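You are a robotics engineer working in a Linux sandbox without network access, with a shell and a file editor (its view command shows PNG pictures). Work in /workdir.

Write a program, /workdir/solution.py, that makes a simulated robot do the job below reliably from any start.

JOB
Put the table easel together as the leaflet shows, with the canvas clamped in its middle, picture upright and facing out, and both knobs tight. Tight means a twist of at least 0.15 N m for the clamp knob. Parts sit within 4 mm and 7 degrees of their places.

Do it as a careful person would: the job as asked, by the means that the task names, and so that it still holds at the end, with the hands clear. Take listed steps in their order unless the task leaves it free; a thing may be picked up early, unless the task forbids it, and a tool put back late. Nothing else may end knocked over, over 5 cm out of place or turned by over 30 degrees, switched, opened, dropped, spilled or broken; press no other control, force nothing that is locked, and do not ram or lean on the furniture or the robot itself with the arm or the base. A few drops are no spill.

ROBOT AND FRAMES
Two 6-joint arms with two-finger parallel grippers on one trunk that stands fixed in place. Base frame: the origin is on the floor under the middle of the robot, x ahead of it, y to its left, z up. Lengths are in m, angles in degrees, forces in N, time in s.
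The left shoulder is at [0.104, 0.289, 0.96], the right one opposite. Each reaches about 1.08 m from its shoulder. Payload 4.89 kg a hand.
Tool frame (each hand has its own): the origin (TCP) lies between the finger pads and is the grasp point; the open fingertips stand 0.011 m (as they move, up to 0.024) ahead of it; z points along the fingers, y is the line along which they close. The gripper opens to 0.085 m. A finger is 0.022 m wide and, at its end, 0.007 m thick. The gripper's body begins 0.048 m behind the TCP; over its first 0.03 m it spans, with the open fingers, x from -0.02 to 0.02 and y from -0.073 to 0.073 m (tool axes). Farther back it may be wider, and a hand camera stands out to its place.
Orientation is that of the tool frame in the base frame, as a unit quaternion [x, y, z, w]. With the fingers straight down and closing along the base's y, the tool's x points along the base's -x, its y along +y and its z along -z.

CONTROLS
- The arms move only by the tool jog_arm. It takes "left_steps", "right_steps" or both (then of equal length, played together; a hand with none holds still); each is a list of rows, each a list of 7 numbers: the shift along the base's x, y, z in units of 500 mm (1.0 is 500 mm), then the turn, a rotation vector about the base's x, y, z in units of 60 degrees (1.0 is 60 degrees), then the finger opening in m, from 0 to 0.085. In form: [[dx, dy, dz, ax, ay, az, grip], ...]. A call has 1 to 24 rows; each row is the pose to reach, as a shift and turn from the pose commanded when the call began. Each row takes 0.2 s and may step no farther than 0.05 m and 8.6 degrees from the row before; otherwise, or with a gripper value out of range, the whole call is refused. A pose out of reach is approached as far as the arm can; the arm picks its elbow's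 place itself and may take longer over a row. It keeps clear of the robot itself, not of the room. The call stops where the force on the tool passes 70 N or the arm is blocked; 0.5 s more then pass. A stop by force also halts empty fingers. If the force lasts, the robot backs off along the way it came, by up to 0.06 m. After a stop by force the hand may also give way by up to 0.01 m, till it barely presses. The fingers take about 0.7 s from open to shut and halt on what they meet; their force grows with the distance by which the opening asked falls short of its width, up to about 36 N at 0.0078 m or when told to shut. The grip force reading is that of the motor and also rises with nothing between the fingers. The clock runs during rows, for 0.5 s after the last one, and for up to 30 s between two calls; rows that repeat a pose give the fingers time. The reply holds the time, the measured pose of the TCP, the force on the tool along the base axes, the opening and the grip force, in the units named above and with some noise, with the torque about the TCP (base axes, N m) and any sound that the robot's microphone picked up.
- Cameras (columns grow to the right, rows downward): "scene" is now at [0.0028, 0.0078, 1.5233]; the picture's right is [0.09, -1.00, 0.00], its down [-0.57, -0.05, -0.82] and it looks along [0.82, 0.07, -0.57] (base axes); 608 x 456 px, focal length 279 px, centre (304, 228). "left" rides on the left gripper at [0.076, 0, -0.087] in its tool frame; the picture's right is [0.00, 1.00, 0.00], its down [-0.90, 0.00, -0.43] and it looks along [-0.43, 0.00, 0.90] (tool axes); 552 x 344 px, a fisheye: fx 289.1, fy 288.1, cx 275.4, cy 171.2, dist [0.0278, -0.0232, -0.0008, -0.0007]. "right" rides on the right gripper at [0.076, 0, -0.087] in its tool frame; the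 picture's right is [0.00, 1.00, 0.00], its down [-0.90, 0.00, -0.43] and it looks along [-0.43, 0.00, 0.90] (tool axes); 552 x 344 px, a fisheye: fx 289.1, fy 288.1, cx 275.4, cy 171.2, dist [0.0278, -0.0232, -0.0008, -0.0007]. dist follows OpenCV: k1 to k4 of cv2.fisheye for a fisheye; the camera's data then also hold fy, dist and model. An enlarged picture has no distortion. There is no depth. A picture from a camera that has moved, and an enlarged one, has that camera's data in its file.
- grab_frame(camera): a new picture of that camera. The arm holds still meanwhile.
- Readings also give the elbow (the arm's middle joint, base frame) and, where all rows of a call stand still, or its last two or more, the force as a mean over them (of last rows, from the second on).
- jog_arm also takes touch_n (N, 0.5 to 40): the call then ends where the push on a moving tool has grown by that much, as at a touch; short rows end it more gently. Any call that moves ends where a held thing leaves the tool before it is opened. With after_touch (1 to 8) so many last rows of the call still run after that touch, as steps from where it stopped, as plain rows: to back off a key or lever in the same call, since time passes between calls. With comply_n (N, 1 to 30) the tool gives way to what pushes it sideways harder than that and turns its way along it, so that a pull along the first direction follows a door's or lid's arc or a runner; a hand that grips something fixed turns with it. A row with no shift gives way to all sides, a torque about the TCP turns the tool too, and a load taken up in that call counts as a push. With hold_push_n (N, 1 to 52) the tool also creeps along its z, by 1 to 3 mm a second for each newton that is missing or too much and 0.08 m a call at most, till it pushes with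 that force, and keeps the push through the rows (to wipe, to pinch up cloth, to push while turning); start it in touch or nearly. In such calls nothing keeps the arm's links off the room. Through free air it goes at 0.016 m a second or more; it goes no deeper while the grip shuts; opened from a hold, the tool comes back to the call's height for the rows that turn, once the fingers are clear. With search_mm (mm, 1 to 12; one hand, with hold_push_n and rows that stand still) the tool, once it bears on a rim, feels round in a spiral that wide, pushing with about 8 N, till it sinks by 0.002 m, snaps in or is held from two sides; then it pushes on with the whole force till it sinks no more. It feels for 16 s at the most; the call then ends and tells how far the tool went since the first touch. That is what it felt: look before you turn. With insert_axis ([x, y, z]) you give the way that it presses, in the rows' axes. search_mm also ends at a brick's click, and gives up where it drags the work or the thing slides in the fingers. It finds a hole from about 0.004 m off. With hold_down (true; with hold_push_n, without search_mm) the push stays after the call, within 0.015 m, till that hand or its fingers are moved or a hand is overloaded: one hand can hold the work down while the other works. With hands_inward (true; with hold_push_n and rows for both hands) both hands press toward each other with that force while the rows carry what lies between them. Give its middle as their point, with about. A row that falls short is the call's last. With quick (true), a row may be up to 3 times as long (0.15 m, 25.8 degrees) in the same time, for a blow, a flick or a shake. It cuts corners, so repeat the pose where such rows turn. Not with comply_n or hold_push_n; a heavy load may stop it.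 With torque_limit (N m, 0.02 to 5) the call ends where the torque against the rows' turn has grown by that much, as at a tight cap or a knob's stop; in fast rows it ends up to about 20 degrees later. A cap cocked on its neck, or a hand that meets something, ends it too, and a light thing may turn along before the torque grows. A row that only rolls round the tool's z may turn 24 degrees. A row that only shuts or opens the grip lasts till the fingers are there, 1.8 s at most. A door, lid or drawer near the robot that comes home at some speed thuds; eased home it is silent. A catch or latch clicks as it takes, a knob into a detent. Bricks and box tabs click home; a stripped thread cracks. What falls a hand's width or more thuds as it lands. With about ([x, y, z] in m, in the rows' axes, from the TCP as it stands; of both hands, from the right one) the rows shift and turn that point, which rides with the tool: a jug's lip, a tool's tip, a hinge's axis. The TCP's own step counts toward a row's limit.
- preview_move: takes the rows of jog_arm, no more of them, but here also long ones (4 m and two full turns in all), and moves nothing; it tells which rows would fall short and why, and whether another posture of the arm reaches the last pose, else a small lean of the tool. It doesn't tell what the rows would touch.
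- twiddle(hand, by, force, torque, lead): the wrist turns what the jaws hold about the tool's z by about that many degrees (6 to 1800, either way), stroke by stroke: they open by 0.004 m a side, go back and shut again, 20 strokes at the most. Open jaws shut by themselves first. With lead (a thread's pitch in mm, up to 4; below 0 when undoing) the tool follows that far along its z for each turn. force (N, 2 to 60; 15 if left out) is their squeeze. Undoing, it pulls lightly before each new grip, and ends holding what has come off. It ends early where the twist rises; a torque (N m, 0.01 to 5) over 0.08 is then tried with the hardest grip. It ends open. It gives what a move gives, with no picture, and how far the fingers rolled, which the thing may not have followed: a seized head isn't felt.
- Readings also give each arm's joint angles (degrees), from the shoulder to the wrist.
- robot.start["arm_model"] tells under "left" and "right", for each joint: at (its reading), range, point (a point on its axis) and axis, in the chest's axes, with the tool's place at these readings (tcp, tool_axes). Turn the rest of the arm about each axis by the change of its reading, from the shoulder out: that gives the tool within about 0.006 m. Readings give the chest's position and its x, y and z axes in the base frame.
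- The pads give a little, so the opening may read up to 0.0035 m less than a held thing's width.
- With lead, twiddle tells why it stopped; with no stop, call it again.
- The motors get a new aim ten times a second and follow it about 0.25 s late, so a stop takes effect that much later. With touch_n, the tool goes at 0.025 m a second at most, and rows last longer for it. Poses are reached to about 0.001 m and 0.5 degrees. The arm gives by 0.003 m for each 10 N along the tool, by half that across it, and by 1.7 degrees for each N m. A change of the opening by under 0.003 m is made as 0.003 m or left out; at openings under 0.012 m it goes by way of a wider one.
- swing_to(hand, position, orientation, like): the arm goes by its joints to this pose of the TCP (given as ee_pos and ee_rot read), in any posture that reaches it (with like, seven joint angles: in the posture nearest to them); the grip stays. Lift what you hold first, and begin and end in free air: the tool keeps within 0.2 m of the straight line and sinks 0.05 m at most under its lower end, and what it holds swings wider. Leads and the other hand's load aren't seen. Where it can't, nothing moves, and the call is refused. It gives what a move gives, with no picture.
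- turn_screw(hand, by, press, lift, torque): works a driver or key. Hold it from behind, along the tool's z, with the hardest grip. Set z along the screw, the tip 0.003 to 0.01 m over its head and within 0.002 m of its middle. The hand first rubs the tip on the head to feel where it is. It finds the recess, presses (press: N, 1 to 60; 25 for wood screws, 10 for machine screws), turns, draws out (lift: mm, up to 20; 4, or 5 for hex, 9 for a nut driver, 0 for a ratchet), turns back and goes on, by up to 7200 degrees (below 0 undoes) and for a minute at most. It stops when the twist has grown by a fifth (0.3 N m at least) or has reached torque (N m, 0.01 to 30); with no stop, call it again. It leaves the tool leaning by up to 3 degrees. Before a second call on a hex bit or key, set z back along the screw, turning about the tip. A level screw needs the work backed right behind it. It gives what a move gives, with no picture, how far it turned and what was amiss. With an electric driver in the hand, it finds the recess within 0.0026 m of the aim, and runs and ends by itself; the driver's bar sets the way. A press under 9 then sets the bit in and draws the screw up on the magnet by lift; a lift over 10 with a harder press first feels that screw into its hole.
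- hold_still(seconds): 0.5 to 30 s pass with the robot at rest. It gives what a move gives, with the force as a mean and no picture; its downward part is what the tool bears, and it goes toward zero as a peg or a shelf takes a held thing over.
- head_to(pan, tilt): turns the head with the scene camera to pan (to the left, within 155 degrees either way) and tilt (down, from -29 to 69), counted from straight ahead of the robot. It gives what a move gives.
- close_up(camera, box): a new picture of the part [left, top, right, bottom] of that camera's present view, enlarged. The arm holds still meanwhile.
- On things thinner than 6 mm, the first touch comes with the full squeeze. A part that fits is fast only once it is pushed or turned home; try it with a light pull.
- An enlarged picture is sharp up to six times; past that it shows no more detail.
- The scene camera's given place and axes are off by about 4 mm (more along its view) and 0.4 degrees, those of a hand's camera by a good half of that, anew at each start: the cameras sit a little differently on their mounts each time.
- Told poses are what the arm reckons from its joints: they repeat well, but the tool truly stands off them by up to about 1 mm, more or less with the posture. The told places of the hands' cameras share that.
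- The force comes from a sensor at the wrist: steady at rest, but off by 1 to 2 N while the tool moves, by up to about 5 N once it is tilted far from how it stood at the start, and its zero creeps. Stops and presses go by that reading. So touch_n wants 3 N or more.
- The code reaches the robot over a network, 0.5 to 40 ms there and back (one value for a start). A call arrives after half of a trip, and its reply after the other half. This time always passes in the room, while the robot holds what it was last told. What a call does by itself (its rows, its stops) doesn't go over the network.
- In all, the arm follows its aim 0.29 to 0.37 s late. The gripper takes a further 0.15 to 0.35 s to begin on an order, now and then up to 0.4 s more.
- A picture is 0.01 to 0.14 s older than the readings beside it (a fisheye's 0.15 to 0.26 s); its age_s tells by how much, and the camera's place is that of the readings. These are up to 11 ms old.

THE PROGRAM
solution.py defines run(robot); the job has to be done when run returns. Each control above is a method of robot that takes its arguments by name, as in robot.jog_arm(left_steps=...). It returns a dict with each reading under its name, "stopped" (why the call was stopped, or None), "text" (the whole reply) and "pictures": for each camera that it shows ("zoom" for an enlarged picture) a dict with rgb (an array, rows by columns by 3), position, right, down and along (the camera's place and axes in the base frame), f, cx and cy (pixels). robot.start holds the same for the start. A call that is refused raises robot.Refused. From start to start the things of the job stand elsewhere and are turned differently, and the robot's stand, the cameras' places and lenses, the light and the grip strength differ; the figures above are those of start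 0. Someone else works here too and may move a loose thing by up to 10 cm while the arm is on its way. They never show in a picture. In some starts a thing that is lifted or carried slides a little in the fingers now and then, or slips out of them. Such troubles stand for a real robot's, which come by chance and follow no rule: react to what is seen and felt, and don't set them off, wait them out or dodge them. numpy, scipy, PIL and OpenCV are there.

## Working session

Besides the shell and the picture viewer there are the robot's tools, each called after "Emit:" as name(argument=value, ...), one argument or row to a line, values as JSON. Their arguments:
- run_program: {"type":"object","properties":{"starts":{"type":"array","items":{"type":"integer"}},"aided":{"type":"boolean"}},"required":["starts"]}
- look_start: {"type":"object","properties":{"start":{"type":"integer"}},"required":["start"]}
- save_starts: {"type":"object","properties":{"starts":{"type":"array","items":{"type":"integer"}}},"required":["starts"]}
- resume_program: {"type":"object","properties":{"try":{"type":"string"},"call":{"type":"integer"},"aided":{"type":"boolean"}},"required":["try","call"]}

Start 0 reads:
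time: 0.0
left_ee_pos: [0.4983, 0.4263, 1.07]
left_ee_rot: [0.0, 1.0, 0.0, 0.0]
left_force: [0.0, 0.0, 0.0]
left_ft_torque: [0.0, 0.0, 0.0]
left_grip_width: 0.0851
left_grasp_force: 0.1
left_joint angles: [-18.7, -9.3, 0.0, 109.2, 99.8, 90.0, -18.6]
left_elbow: [-0.0032, 0.3911, 1.3789]
right_ee_pos: [0.5504, -0.1049, 1.1003]
right_ee_rot: [0.001, 1.0, 0.001, 0.001]
right_force: [0.0, 0.0, 0.0]
right_ft_torque: [0.0, 0.0, 0.0]
right_grip_width: 0.0851
right_grasp_force: 0.0
right_joint angles: [19.4, 10.4, 0.0, 84.9, 95.3, 90.0, 19.5]
right_elbow: [0.1302, -0.388, 1.378]
chest position: [0.0001, -0.0, 0.9599]
chest axes: [[1.0, -0.0004, 0.0], [0.0004, 1.0, 0.0], [0.0, 0.0, 1.0]]
head pan, tilt: [5.0, 34.9]
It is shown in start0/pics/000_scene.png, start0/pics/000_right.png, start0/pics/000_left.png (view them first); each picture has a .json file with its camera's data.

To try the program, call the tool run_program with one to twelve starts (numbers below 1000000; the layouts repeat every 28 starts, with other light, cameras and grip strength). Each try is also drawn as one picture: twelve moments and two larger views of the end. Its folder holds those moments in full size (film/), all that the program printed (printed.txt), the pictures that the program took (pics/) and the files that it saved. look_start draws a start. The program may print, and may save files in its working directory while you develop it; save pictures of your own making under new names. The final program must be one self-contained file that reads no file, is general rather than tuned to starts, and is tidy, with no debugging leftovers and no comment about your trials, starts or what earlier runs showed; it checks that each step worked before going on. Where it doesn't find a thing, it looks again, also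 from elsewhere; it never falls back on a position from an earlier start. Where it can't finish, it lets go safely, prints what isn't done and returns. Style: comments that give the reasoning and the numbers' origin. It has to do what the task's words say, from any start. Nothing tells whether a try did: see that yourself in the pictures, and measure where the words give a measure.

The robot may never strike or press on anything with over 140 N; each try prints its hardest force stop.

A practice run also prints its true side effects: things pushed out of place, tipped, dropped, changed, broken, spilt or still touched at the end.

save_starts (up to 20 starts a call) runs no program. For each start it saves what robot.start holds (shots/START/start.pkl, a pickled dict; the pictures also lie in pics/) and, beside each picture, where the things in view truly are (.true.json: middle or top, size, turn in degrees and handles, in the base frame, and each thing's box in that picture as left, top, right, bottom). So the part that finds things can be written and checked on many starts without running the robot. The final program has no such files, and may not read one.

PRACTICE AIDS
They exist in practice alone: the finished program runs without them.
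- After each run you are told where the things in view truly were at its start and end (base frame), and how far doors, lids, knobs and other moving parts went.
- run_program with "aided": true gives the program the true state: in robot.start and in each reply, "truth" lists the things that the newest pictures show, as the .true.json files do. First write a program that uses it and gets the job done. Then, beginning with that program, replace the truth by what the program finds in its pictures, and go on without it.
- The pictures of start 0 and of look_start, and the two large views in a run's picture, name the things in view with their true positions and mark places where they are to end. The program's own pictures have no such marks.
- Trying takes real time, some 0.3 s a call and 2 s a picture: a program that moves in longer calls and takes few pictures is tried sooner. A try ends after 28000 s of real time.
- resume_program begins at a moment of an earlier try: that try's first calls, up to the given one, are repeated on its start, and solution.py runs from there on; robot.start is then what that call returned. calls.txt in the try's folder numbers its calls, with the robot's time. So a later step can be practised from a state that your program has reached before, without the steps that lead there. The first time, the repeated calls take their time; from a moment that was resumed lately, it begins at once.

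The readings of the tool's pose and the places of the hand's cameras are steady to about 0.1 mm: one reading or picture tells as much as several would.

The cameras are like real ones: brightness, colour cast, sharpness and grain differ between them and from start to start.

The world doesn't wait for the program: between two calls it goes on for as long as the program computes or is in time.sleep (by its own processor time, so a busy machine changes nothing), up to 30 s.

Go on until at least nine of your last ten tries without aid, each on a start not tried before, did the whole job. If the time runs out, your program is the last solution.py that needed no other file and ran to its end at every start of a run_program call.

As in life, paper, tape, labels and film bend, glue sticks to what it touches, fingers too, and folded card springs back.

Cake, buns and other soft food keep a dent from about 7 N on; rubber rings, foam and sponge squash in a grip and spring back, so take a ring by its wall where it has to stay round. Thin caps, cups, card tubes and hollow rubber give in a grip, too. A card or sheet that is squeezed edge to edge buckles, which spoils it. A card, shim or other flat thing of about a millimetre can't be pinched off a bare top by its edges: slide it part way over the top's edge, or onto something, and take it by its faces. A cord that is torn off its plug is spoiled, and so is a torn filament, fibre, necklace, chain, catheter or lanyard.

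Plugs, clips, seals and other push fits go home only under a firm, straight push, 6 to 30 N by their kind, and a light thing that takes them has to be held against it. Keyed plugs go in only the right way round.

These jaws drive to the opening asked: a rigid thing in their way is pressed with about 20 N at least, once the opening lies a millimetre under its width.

```bash
cd /workdir; ls -laR . | head -60; for f in start0/pics/*.json; do echo $f; cat $f; echo; done
```

```text
.:
total 16
drwxr-xr-x  4 agent agent 4096 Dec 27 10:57 .
drwxr-xr-x 22 root  root  4096 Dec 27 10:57 ..
drwxr-xr-x  2 agent agent 4096 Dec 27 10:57 pics
drwxr-xr-x  3 agent agent 4096 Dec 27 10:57 start0

./pics:
total 8
drwxr-xr-x 2 agent agent 4096 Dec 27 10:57 .
drwxr-xr-x 4 agent agent 4096 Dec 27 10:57 ..

./start0:
total 12
drwxr-xr-x 3 agent agent 4096 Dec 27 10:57 .
drwxr-xr-x 4 agent agent 4096 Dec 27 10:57 ..
drwxr-xr-x 2 agent agent 4096 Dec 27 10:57 pics

./start0/pics:
total 900
drwxr-xr-x 2 agent agent   4096 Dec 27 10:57 .
drwxr-xr-x 3 agent agent   4096 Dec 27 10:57 ..
-rw-r--r-- 1 agent agent    270 Jan  1  1970 000_left.json
-rw-r--r-- 1 agent agent 243288 Jan  1  1970 000_left.png
-rw-r--r-- 1 agent agent    272 Jan  1  1970 000_right.json
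-rw-r--r-- 1 agent agent 265213 Jan  1  1970 000_right.png
-rw-r--r-- 1 agent agent    197 Jan  1  1970 000_scene.json
-rw-r--r-- 1 agent agent 385240 Jan  1  1970 000_scene.png
start0/pics/000_left.json
{"position": [0.4223, 0.4265, 1.1572], "right": [0.0004, 1.0, 0.0003], "down": [0.9023, -0.0004, 0.4312], "along": [0.4312, 0.0, -0.9023], "f": 289.1, "cx": 275.4, "cy": 171.2, "fy": 288.1, "dist": [0.0278, -0.0232, -0.0008, -0.0007], "model": "fisheye", "age_s": 0.209}
start0/pics/000_right.json
{"position": [0.4753, -0.1044, 1.188], "right": [0.0018, 1.0, 0.0023], "down": [0.9015, -0.0027, 0.4327], "along": [0.4327, 0.0013, -0.9015], "f": 289.1, "cx": 275.4, "cy": 171.2, "fy": 288.1, "dist": [0.0278, -0.0232, -0.0008, -0.0007], "model": "fisheye", "age_s": 0.21}
start0/pics/000_scene.json
{"position": [0.0028, 0.0078, 1.5233], "right": [0.087, -0.9962, 0.0], "down": [-0.5699, -0.0498, -0.8202], "along": [0.8171, 0.0714, -0.5721], "f": 279.4, "cx": 304.0, "cy": 228.0, "age_s": 0.019}
```

View /workdir/start0/pics/000_scene.png

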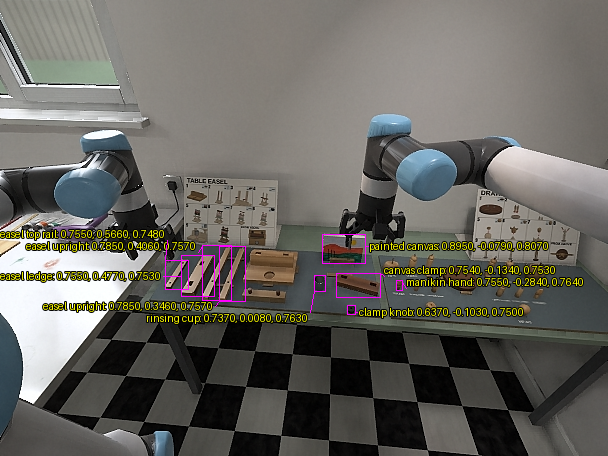

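View /workdir/start0/pics/000_right.png

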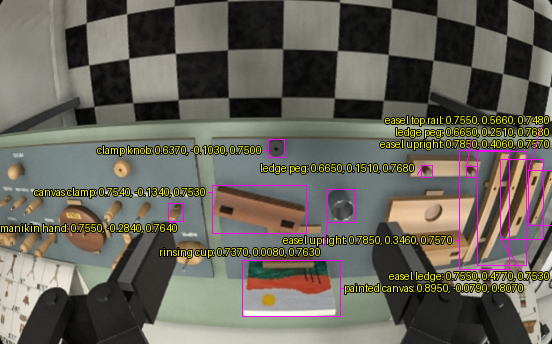

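View /workdir/start0/pics/000_left.png

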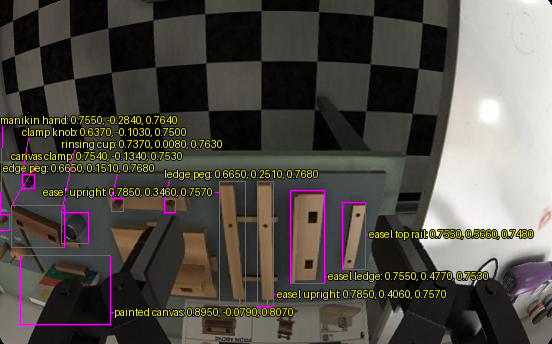

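```bash
cd /workdir; cat > solution.py <<'EOF'
import numpy as np
from PIL import Image
def run(robot):
    print({k:(v if k not in('pictures',) else list(v)) for k,v in robot.start.items()})
    def cu(name, cam, box):
        r = robot.close_up(camera=cam, box=box)
        p = r['pictures']['zoom']
        print(name, {k:v for k,v in p.items() if k!='rgb'}, p['rgb'].shape)
        Image.fromarray(p['rgb']).save(name+'.png')
    cu('leaf','scene',[180,170,290,252])
    cu('leaf1','scene',[182,175,235,215])
    cu('leaf2','scene',[228,175,281,215])
    cu('leaf3','scene',[182,210,235,250])
    cu('leaf4','scene',[228,210,281,250])
    cu('partsL','scene',[155,235,255,310])
    cu('partsM','scene',[225,235,325,310])
    cu('partsR','scene',[300,230,410,320])
EOF
nproc; free -g; python3 -c "import cv2,scipy,numpy;print(cv2.__version__,scipy.__version__,numpy.__version__)"; pip list 2>/dev/null
```

```text
2
               total        used        free      shared  buff/cache   available
Mem:               3           0           3           0           0           3
Swap:              0           0           0
4.12.0 1.16.1 2.3.5
```

Emit:
run_program(
  starts=[0],
  aided=true,
)

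```text
start 0: the program ran to its end; ended at 2 s after 8 calls; force stops 0; side effects: none; picture: runs/001_start0/film.png
truly, at the start (base frame, m): easel upright middle [0.785, 0.406, 0.757], turned -90.0 degrees; ledge peg middle [0.665, 0.251, 0.768], turned -90.0 degrees; easel upright middle [0.785, 0.346, 0.757], turned -90.0 degrees; ledge peg middle [0.665, 0.151, 0.768], turned -90.0 degrees; easel ledge middle [0.755, 0.477, 0.753], turned 0.0 degrees; painted canvas middle [0.895, -0.079, 0.807], turned -90.0 degrees; canvas clamp middle [0.754, -0.134, 0.753], turned -106.0 degrees; easel top rail middle [0.755, 0.566, 0.748], turned 0.0 degrees; rinsing cup middle [0.737, 0.008, 0.763], turned -155.0 degrees; clamp knob middle [0.637, -0.103, 0.75], turned 14.0 degrees; manikin hand middle [0.755, -0.284, 0.764], turned -90.0 degrees
truly, at the end (base frame, m): easel upright middle [0.785, 0.406, 0.757], turned -90.0 degrees; ledge peg middle [0.665, 0.251, 0.768], turned -90.0 degrees; easel upright middle [0.785, 0.346, 0.757], turned -90.0 degrees; ledge peg middle [0.665, 0.151, 0.768], turned -90.0 degrees; easel ledge middle [0.755, 0.477, 0.753], turned 0.0 degrees; painted canvas middle [0.895, -0.079, 0.807], turned -90.0 degrees; canvas clamp middle [0.754, -0.134, 0.753], turned -106.0 degrees; easel top rail middle [0.755, 0.566, 0.748], turned 0.0 degrees; rinsing cup middle [0.737, 0.008, 0.763], turned -155.0 degrees; clamp knob middle [0.637, -0.103, 0.75], turned 14.0 degrees; manikin hand middle [0.755, -0.284, 0.764], turned -90.0 degrees
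0.1297, -0.388, 0.4181], [0.4979, -0.2582, 0.3824], [0.4557, -0.1384, 0.3824], [0.5501, -0.105, 0.2826]], 'axis': [[0.0, 0.0, 1.0], [-0.3325, 0.9431, 0.0], [0.0, 0.0, 0.0], [-0.3325, 0.9431, 0.0], [0.3325, -0.9431, 0.0], [-0.9431, -0.3325, -0.002], [0.0016, 0.0014, -1.0]], 'slides': [False, False, False, False, False, False, False], 'tcp': [0.5504, -0.1048, 0.1405], 'tool_axes': [[-1.0, 0.0007, -0.0016], [0.0007, 1.0, 0.0014], [0.0016, 0.0014, -1.0]]}}}
leaf {'position': array([0.0028, 0.0078, 1.5233]), 'right': array([ 0.0873, -0.9962,  0.    ]), 'down': array([-0.5699, -0.0499, -0.8202]), 'along': array([ 0.817 ,  0.0716, -0.5721]), 'f': 1544.4, 'cx': 685.4, 'cy': 322.0, 'age_s': 0.026} (456, 608, 3)
leaf1 {'position': array([0.0028, 0.0078, 1.5233]), 'right': array([ 0.0874, -0.9962,  0.    ]), 'down': array([-0.5699, -0.05  , -0.8202]), 'along': array([ 0.817 ,  0.0717, -0.5721]), 'f': 3185.2, 'cx': 1392.7, 'cy': 604.2, 'age_s': 0.03} (456, 608, 3)
leaf2 {'position': array([0.0028, 0.0078, 1.5233]), 'right': array([ 0.0874, -0.9962,  0.    ]), 'down': array([-0.5699, -0.05  , -0.8202]), 'along': array([ 0.817 ,  0.0717, -0.5721]), 'f': 3185.2, 'cx': 868.3, 'cy': 604.2, 'age_s': 0.017} (456, 608, 3)
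leaf3 {'position': array([0.0028, 0.0078, 1.5233]), 'right': array([ 0.0874, -0.9962,  0.    ]), 'down': array([-0.5699, -0.05  , -0.8202]), 'along': array([ 0.817 ,  0.0717, -0.5721]), 'f': 3185.2, 'cx': 1392.7, 'cy': 205.2, 'age_s': 0.033} (456, 608, 3)
leaf4 {'position': array([0.0028, 0.0078, 1.5233]), 'right': array([ 0.0874, -0.9962,  0.    ]), 'down': array([-0.5699, -0.05  , -0.8202]), 'along': array([ 0.817 ,  0.0717, -0.5721]), 'f': 3185.2, 'cx': 868.3, 'cy': 205.2, 'age_s': 0.027} (456, 608, 3)
partsL {'position': array([0.0028, 0.0078, 1.5233]), 'right': array([ 0.0874, -0.9962,  0.    ]), 'down': array([-0.5699, -0.05  , -0.8202]), 'along': array([ 0.817 ,  0.0717, -0.5721]), 'f': 1698.8, 'cx': 905.9, 'cy': -42.6, 'age_s': 0.024} (456, 608, 3)
partsM {'position': array([0.0028, 0.0078, 1.5233]), 'right': array([ 0.0874, -0.9962,  0.    ]), 'down': array([-0.5699, -0.05  , -0.8202]), 'along': array([ 0.817 ,  0.0717, -0.5721]), 'f': 1698.8, 'cx': 480.3, 'cy': -42.6, 'age_s': 0.044} (456, 608, 3)
partsR {'position': array([0.0028, 0.0078, 1.5233]), 'right': array([ 0.0874, -0.9962,  0.    ]), 'down': array([-0.5699, -0.05  , -0.8202]), 'along': array([ 0.817 ,  0.0717, -0.5721]), 'f': 1415.7, 'cx': 45.6, 'cy': -10.1, 'age_s': 0.044} (456, 608, 3)
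```

Emit:
save_starts(
  starts=[0,1,2,3,4,5,6,7,8,9,10,11,12,13],
)

```text
shots/0: start.pkl, pics/000_scene.true.json, pics/000_right.true.json, pics/000_left.true.json
shots/1: start.pkl, pics/000_scene.true.json, pics/000_right.true.json, pics/000_left.true.json
shots/2: start.pkl, pics/000_scene.true.json, pics/000_right.true.json, pics/000_left.true.json
shots/3: start.pkl, pics/000_scene.true.json, pics/000_right.true.json, pics/000_left.true.json
shots/4: start.pkl, pics/000_scene.true.json, pics/000_right.true.json, pics/000_left.true.json
shots/5: start.pkl, pics/000_scene.true.json, pics/000_right.true.json, pics/000_left.true.json
shots/6: start.pkl, pics/000_scene.true.json, pics/000_right.true.json, pics/000_left.true.json
shots/7: start.pkl, pics/000_scene.true.json, pics/000_right.true.json, pics/000_left.true.json
shots/8: start.pkl, pics/000_scene.true.json, pics/000_right.true.json, pics/000_left.true.json
shots/9: start.pkl, pics/000_scene.true.json, pics/000_right.true.json, pics/000_left.true.json
shots/10: start.pkl, pics/000_scene.true.json, pics/000_right.true.json, pics/000_left.true.json
shots/11: start.pkl, pics/000_scene.true.json, pics/000_right.true.json, pics/000_left.true.json
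shots/12: start.pkl, pics/000_scene.true.json, pics/000_right.true.json, pics/000_left.true.json
shots/13: start.pkl, pics/000_scene.true.json, pics/000_right.true.json, pics/000_left.true.json
```

```bash
cd /workdir; ls -R runs/001_start0; cat runs/001_start0/printed.txt | head -c 9000; echo; cat shots/0/pics/000_scene.true.json
```

```text
runs/001_start0:
calls.txt
film
film.png
leaf.png
leaf1.png
leaf2.png
leaf3.png
leaf4.png
partsL.png
partsM.png
partsR.png
pics
printed.txt
solution.py

runs/001_start0/film:
00_0s.png
01_0s.png
02_0s.png
03_0s.png
04_0s.png
05_0s.png
06_2s.png
07_2s.png
08_2s.png
09_2s.png
10_2s.png
11_2s.png

runs/001_start0/pics:
000_left.json
000_left.png
000_right.json
000_right.png
000_scene.json
000_scene.png
001_zoom.json
001_zoom.png
002_zoom.json
002_zoom.png
003_zoom.json
003_zoom.png
004_zoom.json
004_zoom.png
005_zoom.json
005_zoom.png
006_zoom.json
006_zoom.png
007_zoom.json
007_zoom.png
008_zoom.json
008_zoom.png
{'stopped': None, 'text': 'time: 0.0\nleft_ee_pos: [0.4983, 0.4263, 1.07]\nleft_ee_rot: [0.0, 1.0, 0.0, 0.0]\nleft_force: [0.0, 0.0, 0.0]\nleft_ft_torque: [0.0, 0.0, 0.0]\nleft_grip_width: 0.0851\nleft_grasp_force: 0.1\nleft_joint angles: [-18.7, -9.3, 0.0, 109.2, 99.8, 90.0, -18.6]\nleft_elbow: [-0.0032, 0.3911, 1.3789]\nright_ee_pos: [0.5504, -0.1049, 1.1003]\nright_ee_rot: [0.001, 1.0, 0.001, 0.001]\nright_force: [0.0, 0.0, 0.0]\nright_ft_torque: [0.0, 0.0, 0.0]\nright_grip_width: 0.0851\nright_grasp_force: 0.0\nright_joint angles: [19.4, 10.4, 0.0, 84.9, 95.3, 90.0, 19.5]\nright_elbow: [0.1302, -0.388, 1.378]\nchest position: [0.0001, -0.0, 0.9599]\nchest axes: [[1.0, -0.0004, 0.0], [0.0004, 1.0, 0.0], [0.0, 0.0, 1.0]]\nhead pan, tilt: [5.0, 34.9]', 'time': 0.0, 'left_ee_pos': [0.4983, 0.4263, 1.07], 'left_ee_rot': [0.0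, 1.0, 0.0, 0.0], 'left_force': [0.0, 0.0, 0.0], 'left_ft_torque': [0.0, 0.0, 0.0], 'left_grip_width': 0.0851, 'left_grasp_force': 0.1, 'left_joint angles': [-18.7, -9.3, 0.0, 109.2, 99.8, 90.0, -18.6], 'left_elbow': [-0.0032, 0.3911, 1.3789], 'right_ee_pos': [0.5504, -0.1049, 1.1003], 'right_ee_rot': [0.001, 1.0, 0.001, 0.001], 'right_force': [0.0, 0.0, 0.0], 'right_ft_torque': [0.0, 0.0, 0.0], 'right_grip_width': 0.0851, 'right_grasp_force': 0.0, 'right_joint angles': [19.4, 10.4, 0.0, 84.9, 95.3, 90.0, 19.5], 'right_elbow': [0.1302, -0.388, 1.378], 'chest position': [0.0001, -0.0, 0.9599], 'chest axes': [[1.0, -0.0004, 0.0], [0.0004, 1.0, 0.0], [0.0, 0.0, 1.0]], 'head pan, tilt': [5.0, 34.9], 'truth': [{'name': 'easel upright', 'centre': [0.785, 0.406, 0.757], 'size': [0.022, 0.014, 0.3], 'yaw': -90.0, 'tilt': 90, 'foot_top_z': [0.75, 0.764]}, {'name': 'ledge peg', 'centre': [0.665, 0.251, 0.768], 'size': [0.014, 0.014, 0.04], 'yaw': -90.0, 'tilt': 0, 'foot_top_z': [0.748, 0.788]}, {'name': 'easel upright', 'centre': [0.785, 0.346, 0.757], 'size': [0.022, 0.014, 0.3], 'yaw': -90.0, 'tilt': 90, 'foot_top_z': [0.75, 0.764]}, {'name': 'ledge peg', 'centre': [0.665, 0.151, 0.768], 'size': [0.014, 0.014, 0.04], 'yaw': -90.0, 'tilt': 0, 'foot_top_z': [0.748, 0.788]}, {'name': 'easel ledge', 'centre': [0.755, 0.477, 0.753], 'size': [0.2, 0.049, 0.023], 'yaw': 0.0, 'tilt': 0, 'foot_top_z': [0.742, 0.765]}, {'name': 'painted canvas', 'centre': [0.895, -0.079, 0.807], 'size': [0.16, 0.016, 0.13], 'yaw': -90.0, 'tilt': 0, 'foot_top_z': [0.742, 0.872]}, {'name': 'canvas clamp', 'centre': [0.754, -0.134, 0.753], 'size': [0.156, 0.049, 0.023], 'yaw': -106.0, 'tilt': 0, 'foot_top_z': [0.742, 0.765]}, {'name': 'easel top rail', 'centre': [0.755, 0.566, 0.748], 'size': [0.15, 0.022, 0.012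], 'yaw': 0.0, 'tilt': 0, 'foot_top_z': [0.742, 0.754]}, {'name': 'rinsing cup', 'centre': [0.737, 0.008, 0.763], 'size': [0.04, 0.04, 0.042], 'yaw': -155.0, 'tilt': 0, 'foot_top_z': [0.742, 0.784]}, {'name': 'clamp knob', 'centre': [0.637, -0.103, 0.75], 'size': [0.028, 0.028, 0.016], 'yaw': 14.0, 'tilt': 0, 'foot_top_z': [0.742, 0.758]}, {'name': 'manikin hand', 'centre': [0.755, -0.284, 0.764], 'size': [0.021, 0.014, 0.044], 'yaw': -90.0, 'tilt': 0, 'foot_top_z': [0.742, 0.786]}], 'pictures': ['scene', 'right', 'left'], 'arm_model': {'left': {'at': [-18.68, -9.34, 0.0, 109.22, 99.84, 89.97, -18.63], 'range': [[-170.0, 170.0], [-95.0, 112.0], [0.0, 0.0], [2.0, 164.0], [-66.0, 273.0], [-170.0, 170.0], [-175.0, 175.0]], 'point': [[0.06, 0.42, 0.0], [0.1042, 0.2893, 0.0], [0.1042, 0.2893, 0.0], [-0.0031, 0.3913, 0.4194], [0.3627, 0.5149, 0.3521], [0.4034, 0.3946, 0.3521], [0.4981, 0.4266, 0.2521]], 'axis': [[0.0, 0.0, -1.0], [-0.3202, 0.9473, 0.0], [0.0, 0.0, 0.0], [-0.3202, 0.9473, 0.0], [0.3202, -0.9473, 0.0], [0.9473, 0.3202, -0.0006], [0.0005, 0.0006, 1.0]], 'slides': [False, False, False, False, False, False, False], 'tcp': [0.498, 0.4265, 0.11], 'tool_axes': [[-1.0, -0.0008, 0.0005], [-0.0008, 1.0, -0.0006], [-0.0005, -0.0006, -1.0]]}, 'right': {'at': [19.42, 10.36, 0.0, 84.87, 95.34, 89.95, 19.46], 'range': [[-170.0, 170.0], [-95.0, 112.0], [0.0, 0.0], [2.0, 164.0], [-66.0, 273.0], [-170.0, 170.0], [-175.0, 175.0]], 'point': [[0.06, -0.42, 0.0], [0.0141, -0.2899, 0.0], [0.0141, -0.2899, 0.0], [0.1297, -0.388, 0.4181], [0.4979, -0.2582, 0.3824], [0.4557, -0.1384, 0.3824], [0.5501, -0.105, 0.2826]], 'axis': [[0.0, 0.0, 1.0], [-0.3325, 0.9431, 0.0], [0.0, 0.0, 0.0], [-0.3325, 0.9431, 0.0], [0.3325, -0.9431, 0.0], [-0.9431, -0.3325, -0.002], [0.0016, 0.0014, -1.0]], 'slides':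 [False, False, False, False, False, False, False], 'tcp': [0.5504, -0.1048, 0.1405], 'tool_axes': [[-1.0, 0.0007, -0.0016], [0.0007, 1.0, 0.0014], [0.0016, 0.0014, -1.0]]}}}
leaf {'position': array([0.0028, 0.0078, 1.5233]), 'right': array([ 0.0873, -0.9962,  0.    ]), 'down': array([-0.5699, -0.0499, -0.8202]), 'along': array([ 0.817 ,  0.0716, -0.5721]), 'f': 1544.4, 'cx': 685.4, 'cy': 322.0, 'age_s': 0.026} (456, 608, 3)
leaf1 {'position': array([0.0028, 0.0078, 1.5233]), 'right': array([ 0.0874, -0.9962,  0.    ]), 'down': array([-0.5699, -0.05  , -0.8202]), 'along': array([ 0.817 ,  0.0717, -0.5721]), 'f': 3185.2, 'cx': 1392.7, 'cy': 604.2, 'age_s': 0.03} (456, 608, 3)
leaf2 {'position': array([0.0028, 0.0078, 1.5233]), 'right': array([ 0.0874, -0.9962,  0.    ]), 'down': array([-0.5699, -0.05  , -0.8202]), 'along': array([ 0.817 ,  0.0717, -0.5721]), 'f': 3185.2, 'cx': 868.3, 'cy': 604.2, 'age_s': 0.017} (456, 608, 3)
leaf3 {'position': array([0.0028, 0.0078, 1.5233]), 'right': array([ 0.0874, -0.9962,  0.    ]), 'down': array([-0.5699, -0.05  , -0.8202]), 'along': array([ 0.817 ,  0.0717, -0.5721]), 'f': 3185.2, 'cx': 1392.7, 'cy': 205.2, 'age_s': 0.033} (456, 608, 3)
leaf4 {'position': array([0.0028, 0.0078, 1.5233]), 'right': array([ 0.0874, -0.9962,  0.    ]), 'down': array([-0.5699, -0.05  , -0.8202]), 'along': array([ 0.817 ,  0.0717, -0.5721]), 'f': 3185.2, 'cx': 868.3, 'cy': 205.2, 'age_s': 0.027} (456, 608, 3)
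partsL {'position': array([0.0028, 0.0078, 1.5233]), 'right': array([ 0.0874, -0.9962,  0.    ]), 'down': array([-0.5699, -0.05  , -0.8202]), 'along': array([ 0.817 ,  0.0717, -0.5721]), 'f': 1698.8, 'cx': 905.9, 'cy': -42.6, 'age_s': 0.024} (456, 608, 3)
partsM {'position': array([0.0028, 0.0078, 1.5233]), 'right': array([ 0.0874, -0.9962,  0.    ]), 'down': array([-0.5699, -0.05  , -0.8202]), 'along': array([ 0.817 ,  0.0717, -0.5721]), 'f': 1698.8, 'cx': 480.3, 'cy': -42.6, 'age_s': 0.044} (456, 608, 3)
partsR {'position': array([0.0028, 0.0078, 1.5233]), 'right': array([ 0.0874, -0.9962,  0.    ]), 'down': array([-0.5699, -0.05  , -0.8202]), 'along': array([ 0.817 ,  0.0717, -0.5721]), 'f': 1415.7, 'cx': 45.6, 'cy': -10.1, 'age_s': 0.044} (456, 608, 3)

{"time_s": 0.0, "things": [{"name": "easel upright", "centre": [0.785, 0.406, 0.757], "size": [0.022, 0.014, 0.3], "yaw": -90.0, "tilt": 90, "foot_top_z": [0.75, 0.764], "box": [202, 245, 231, 300]}, {"name": "ledge peg", "centre": [0.665, 0.251, 0.768], "size": [0.014, 0.014, 0.04], "yaw": -90.0, "tilt": 0, "foot_top_z": [0.748, 0.788]}, {"name": "easel upright", "centre": [0.785, 0.346, 0.757], "size": [0.022, 0.014, 0.3], "yaw": -90.0, "tilt": 90, "foot_top_z": [0.75, 0.764], "box": [219, 246, 245, 301]}, {"name": "ledge peg", "centre": [0.665, 0.151, 0.768], "size": [0.014, 0.014, 0.04], "yaw": -90.0, "tilt": 0, "foot_top_z": [0.748, 0.788]}, {"name": "easel ledge", "centre": [0.755, 0.477, 0.753], "size": [0.2, 0.049, 0.023], "yaw": 0.0, "tilt": 0, "foot_top_z": [0.742, 0.765], "box": [181, 255, 214, 296]}, {"name": "painted canvas", "centre": [0.895, -0.079, 0.807], "size": [0.16, 0.016, 0.13], "yaw": -90.0, "tilt": 0, "foot_top_z": [0.742, 0.872], "box": [322, 234, 365, 263]}, {"name": "canvas clamp", "centre":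 [0.754, -0.134, 0.753], "size": [0.156, 0.049, 0.023], "yaw": -106.0, "tilt": 0, "foot_top_z": [0.742, 0.765], "box": [336, 273, 380, 297]}, {"name": "easel top rail", "centre": [0.755, 0.566, 0.748], "size": [0.15, 0.022, 0.012], "yaw": 0.0, "tilt": 0, "foot_top_z": [0.742, 0.754], "box": [165, 260, 188, 289]}, {"name": "rinsing cup", "centre": [0.737, 0.008, 0.763], "size": [0.04, 0.04, 0.042], "yaw": -155.0, "tilt": 0, "foot_top_z": [0.742, 0.784], "box": [314, 275, 325, 291]}, {"name": "clamp knob", "centre": [0.637, -0.103, 0.75], "size": [0.028, 0.028, 0.016], "yaw": 14.0, "tilt": 0, "foot_top_z": [0.742, 0.758], "box": [347, 305, 355, 314]}, {"name": "manikin hand", "centre": [0.755, -0.284, 0.764], "size": [0.021, 0.014, 0.044], "yaw": -90.0, "tilt": 0, "foot_top_z": [0.742, 0.786], "box": [396, 280, 402, 290]}]}
```

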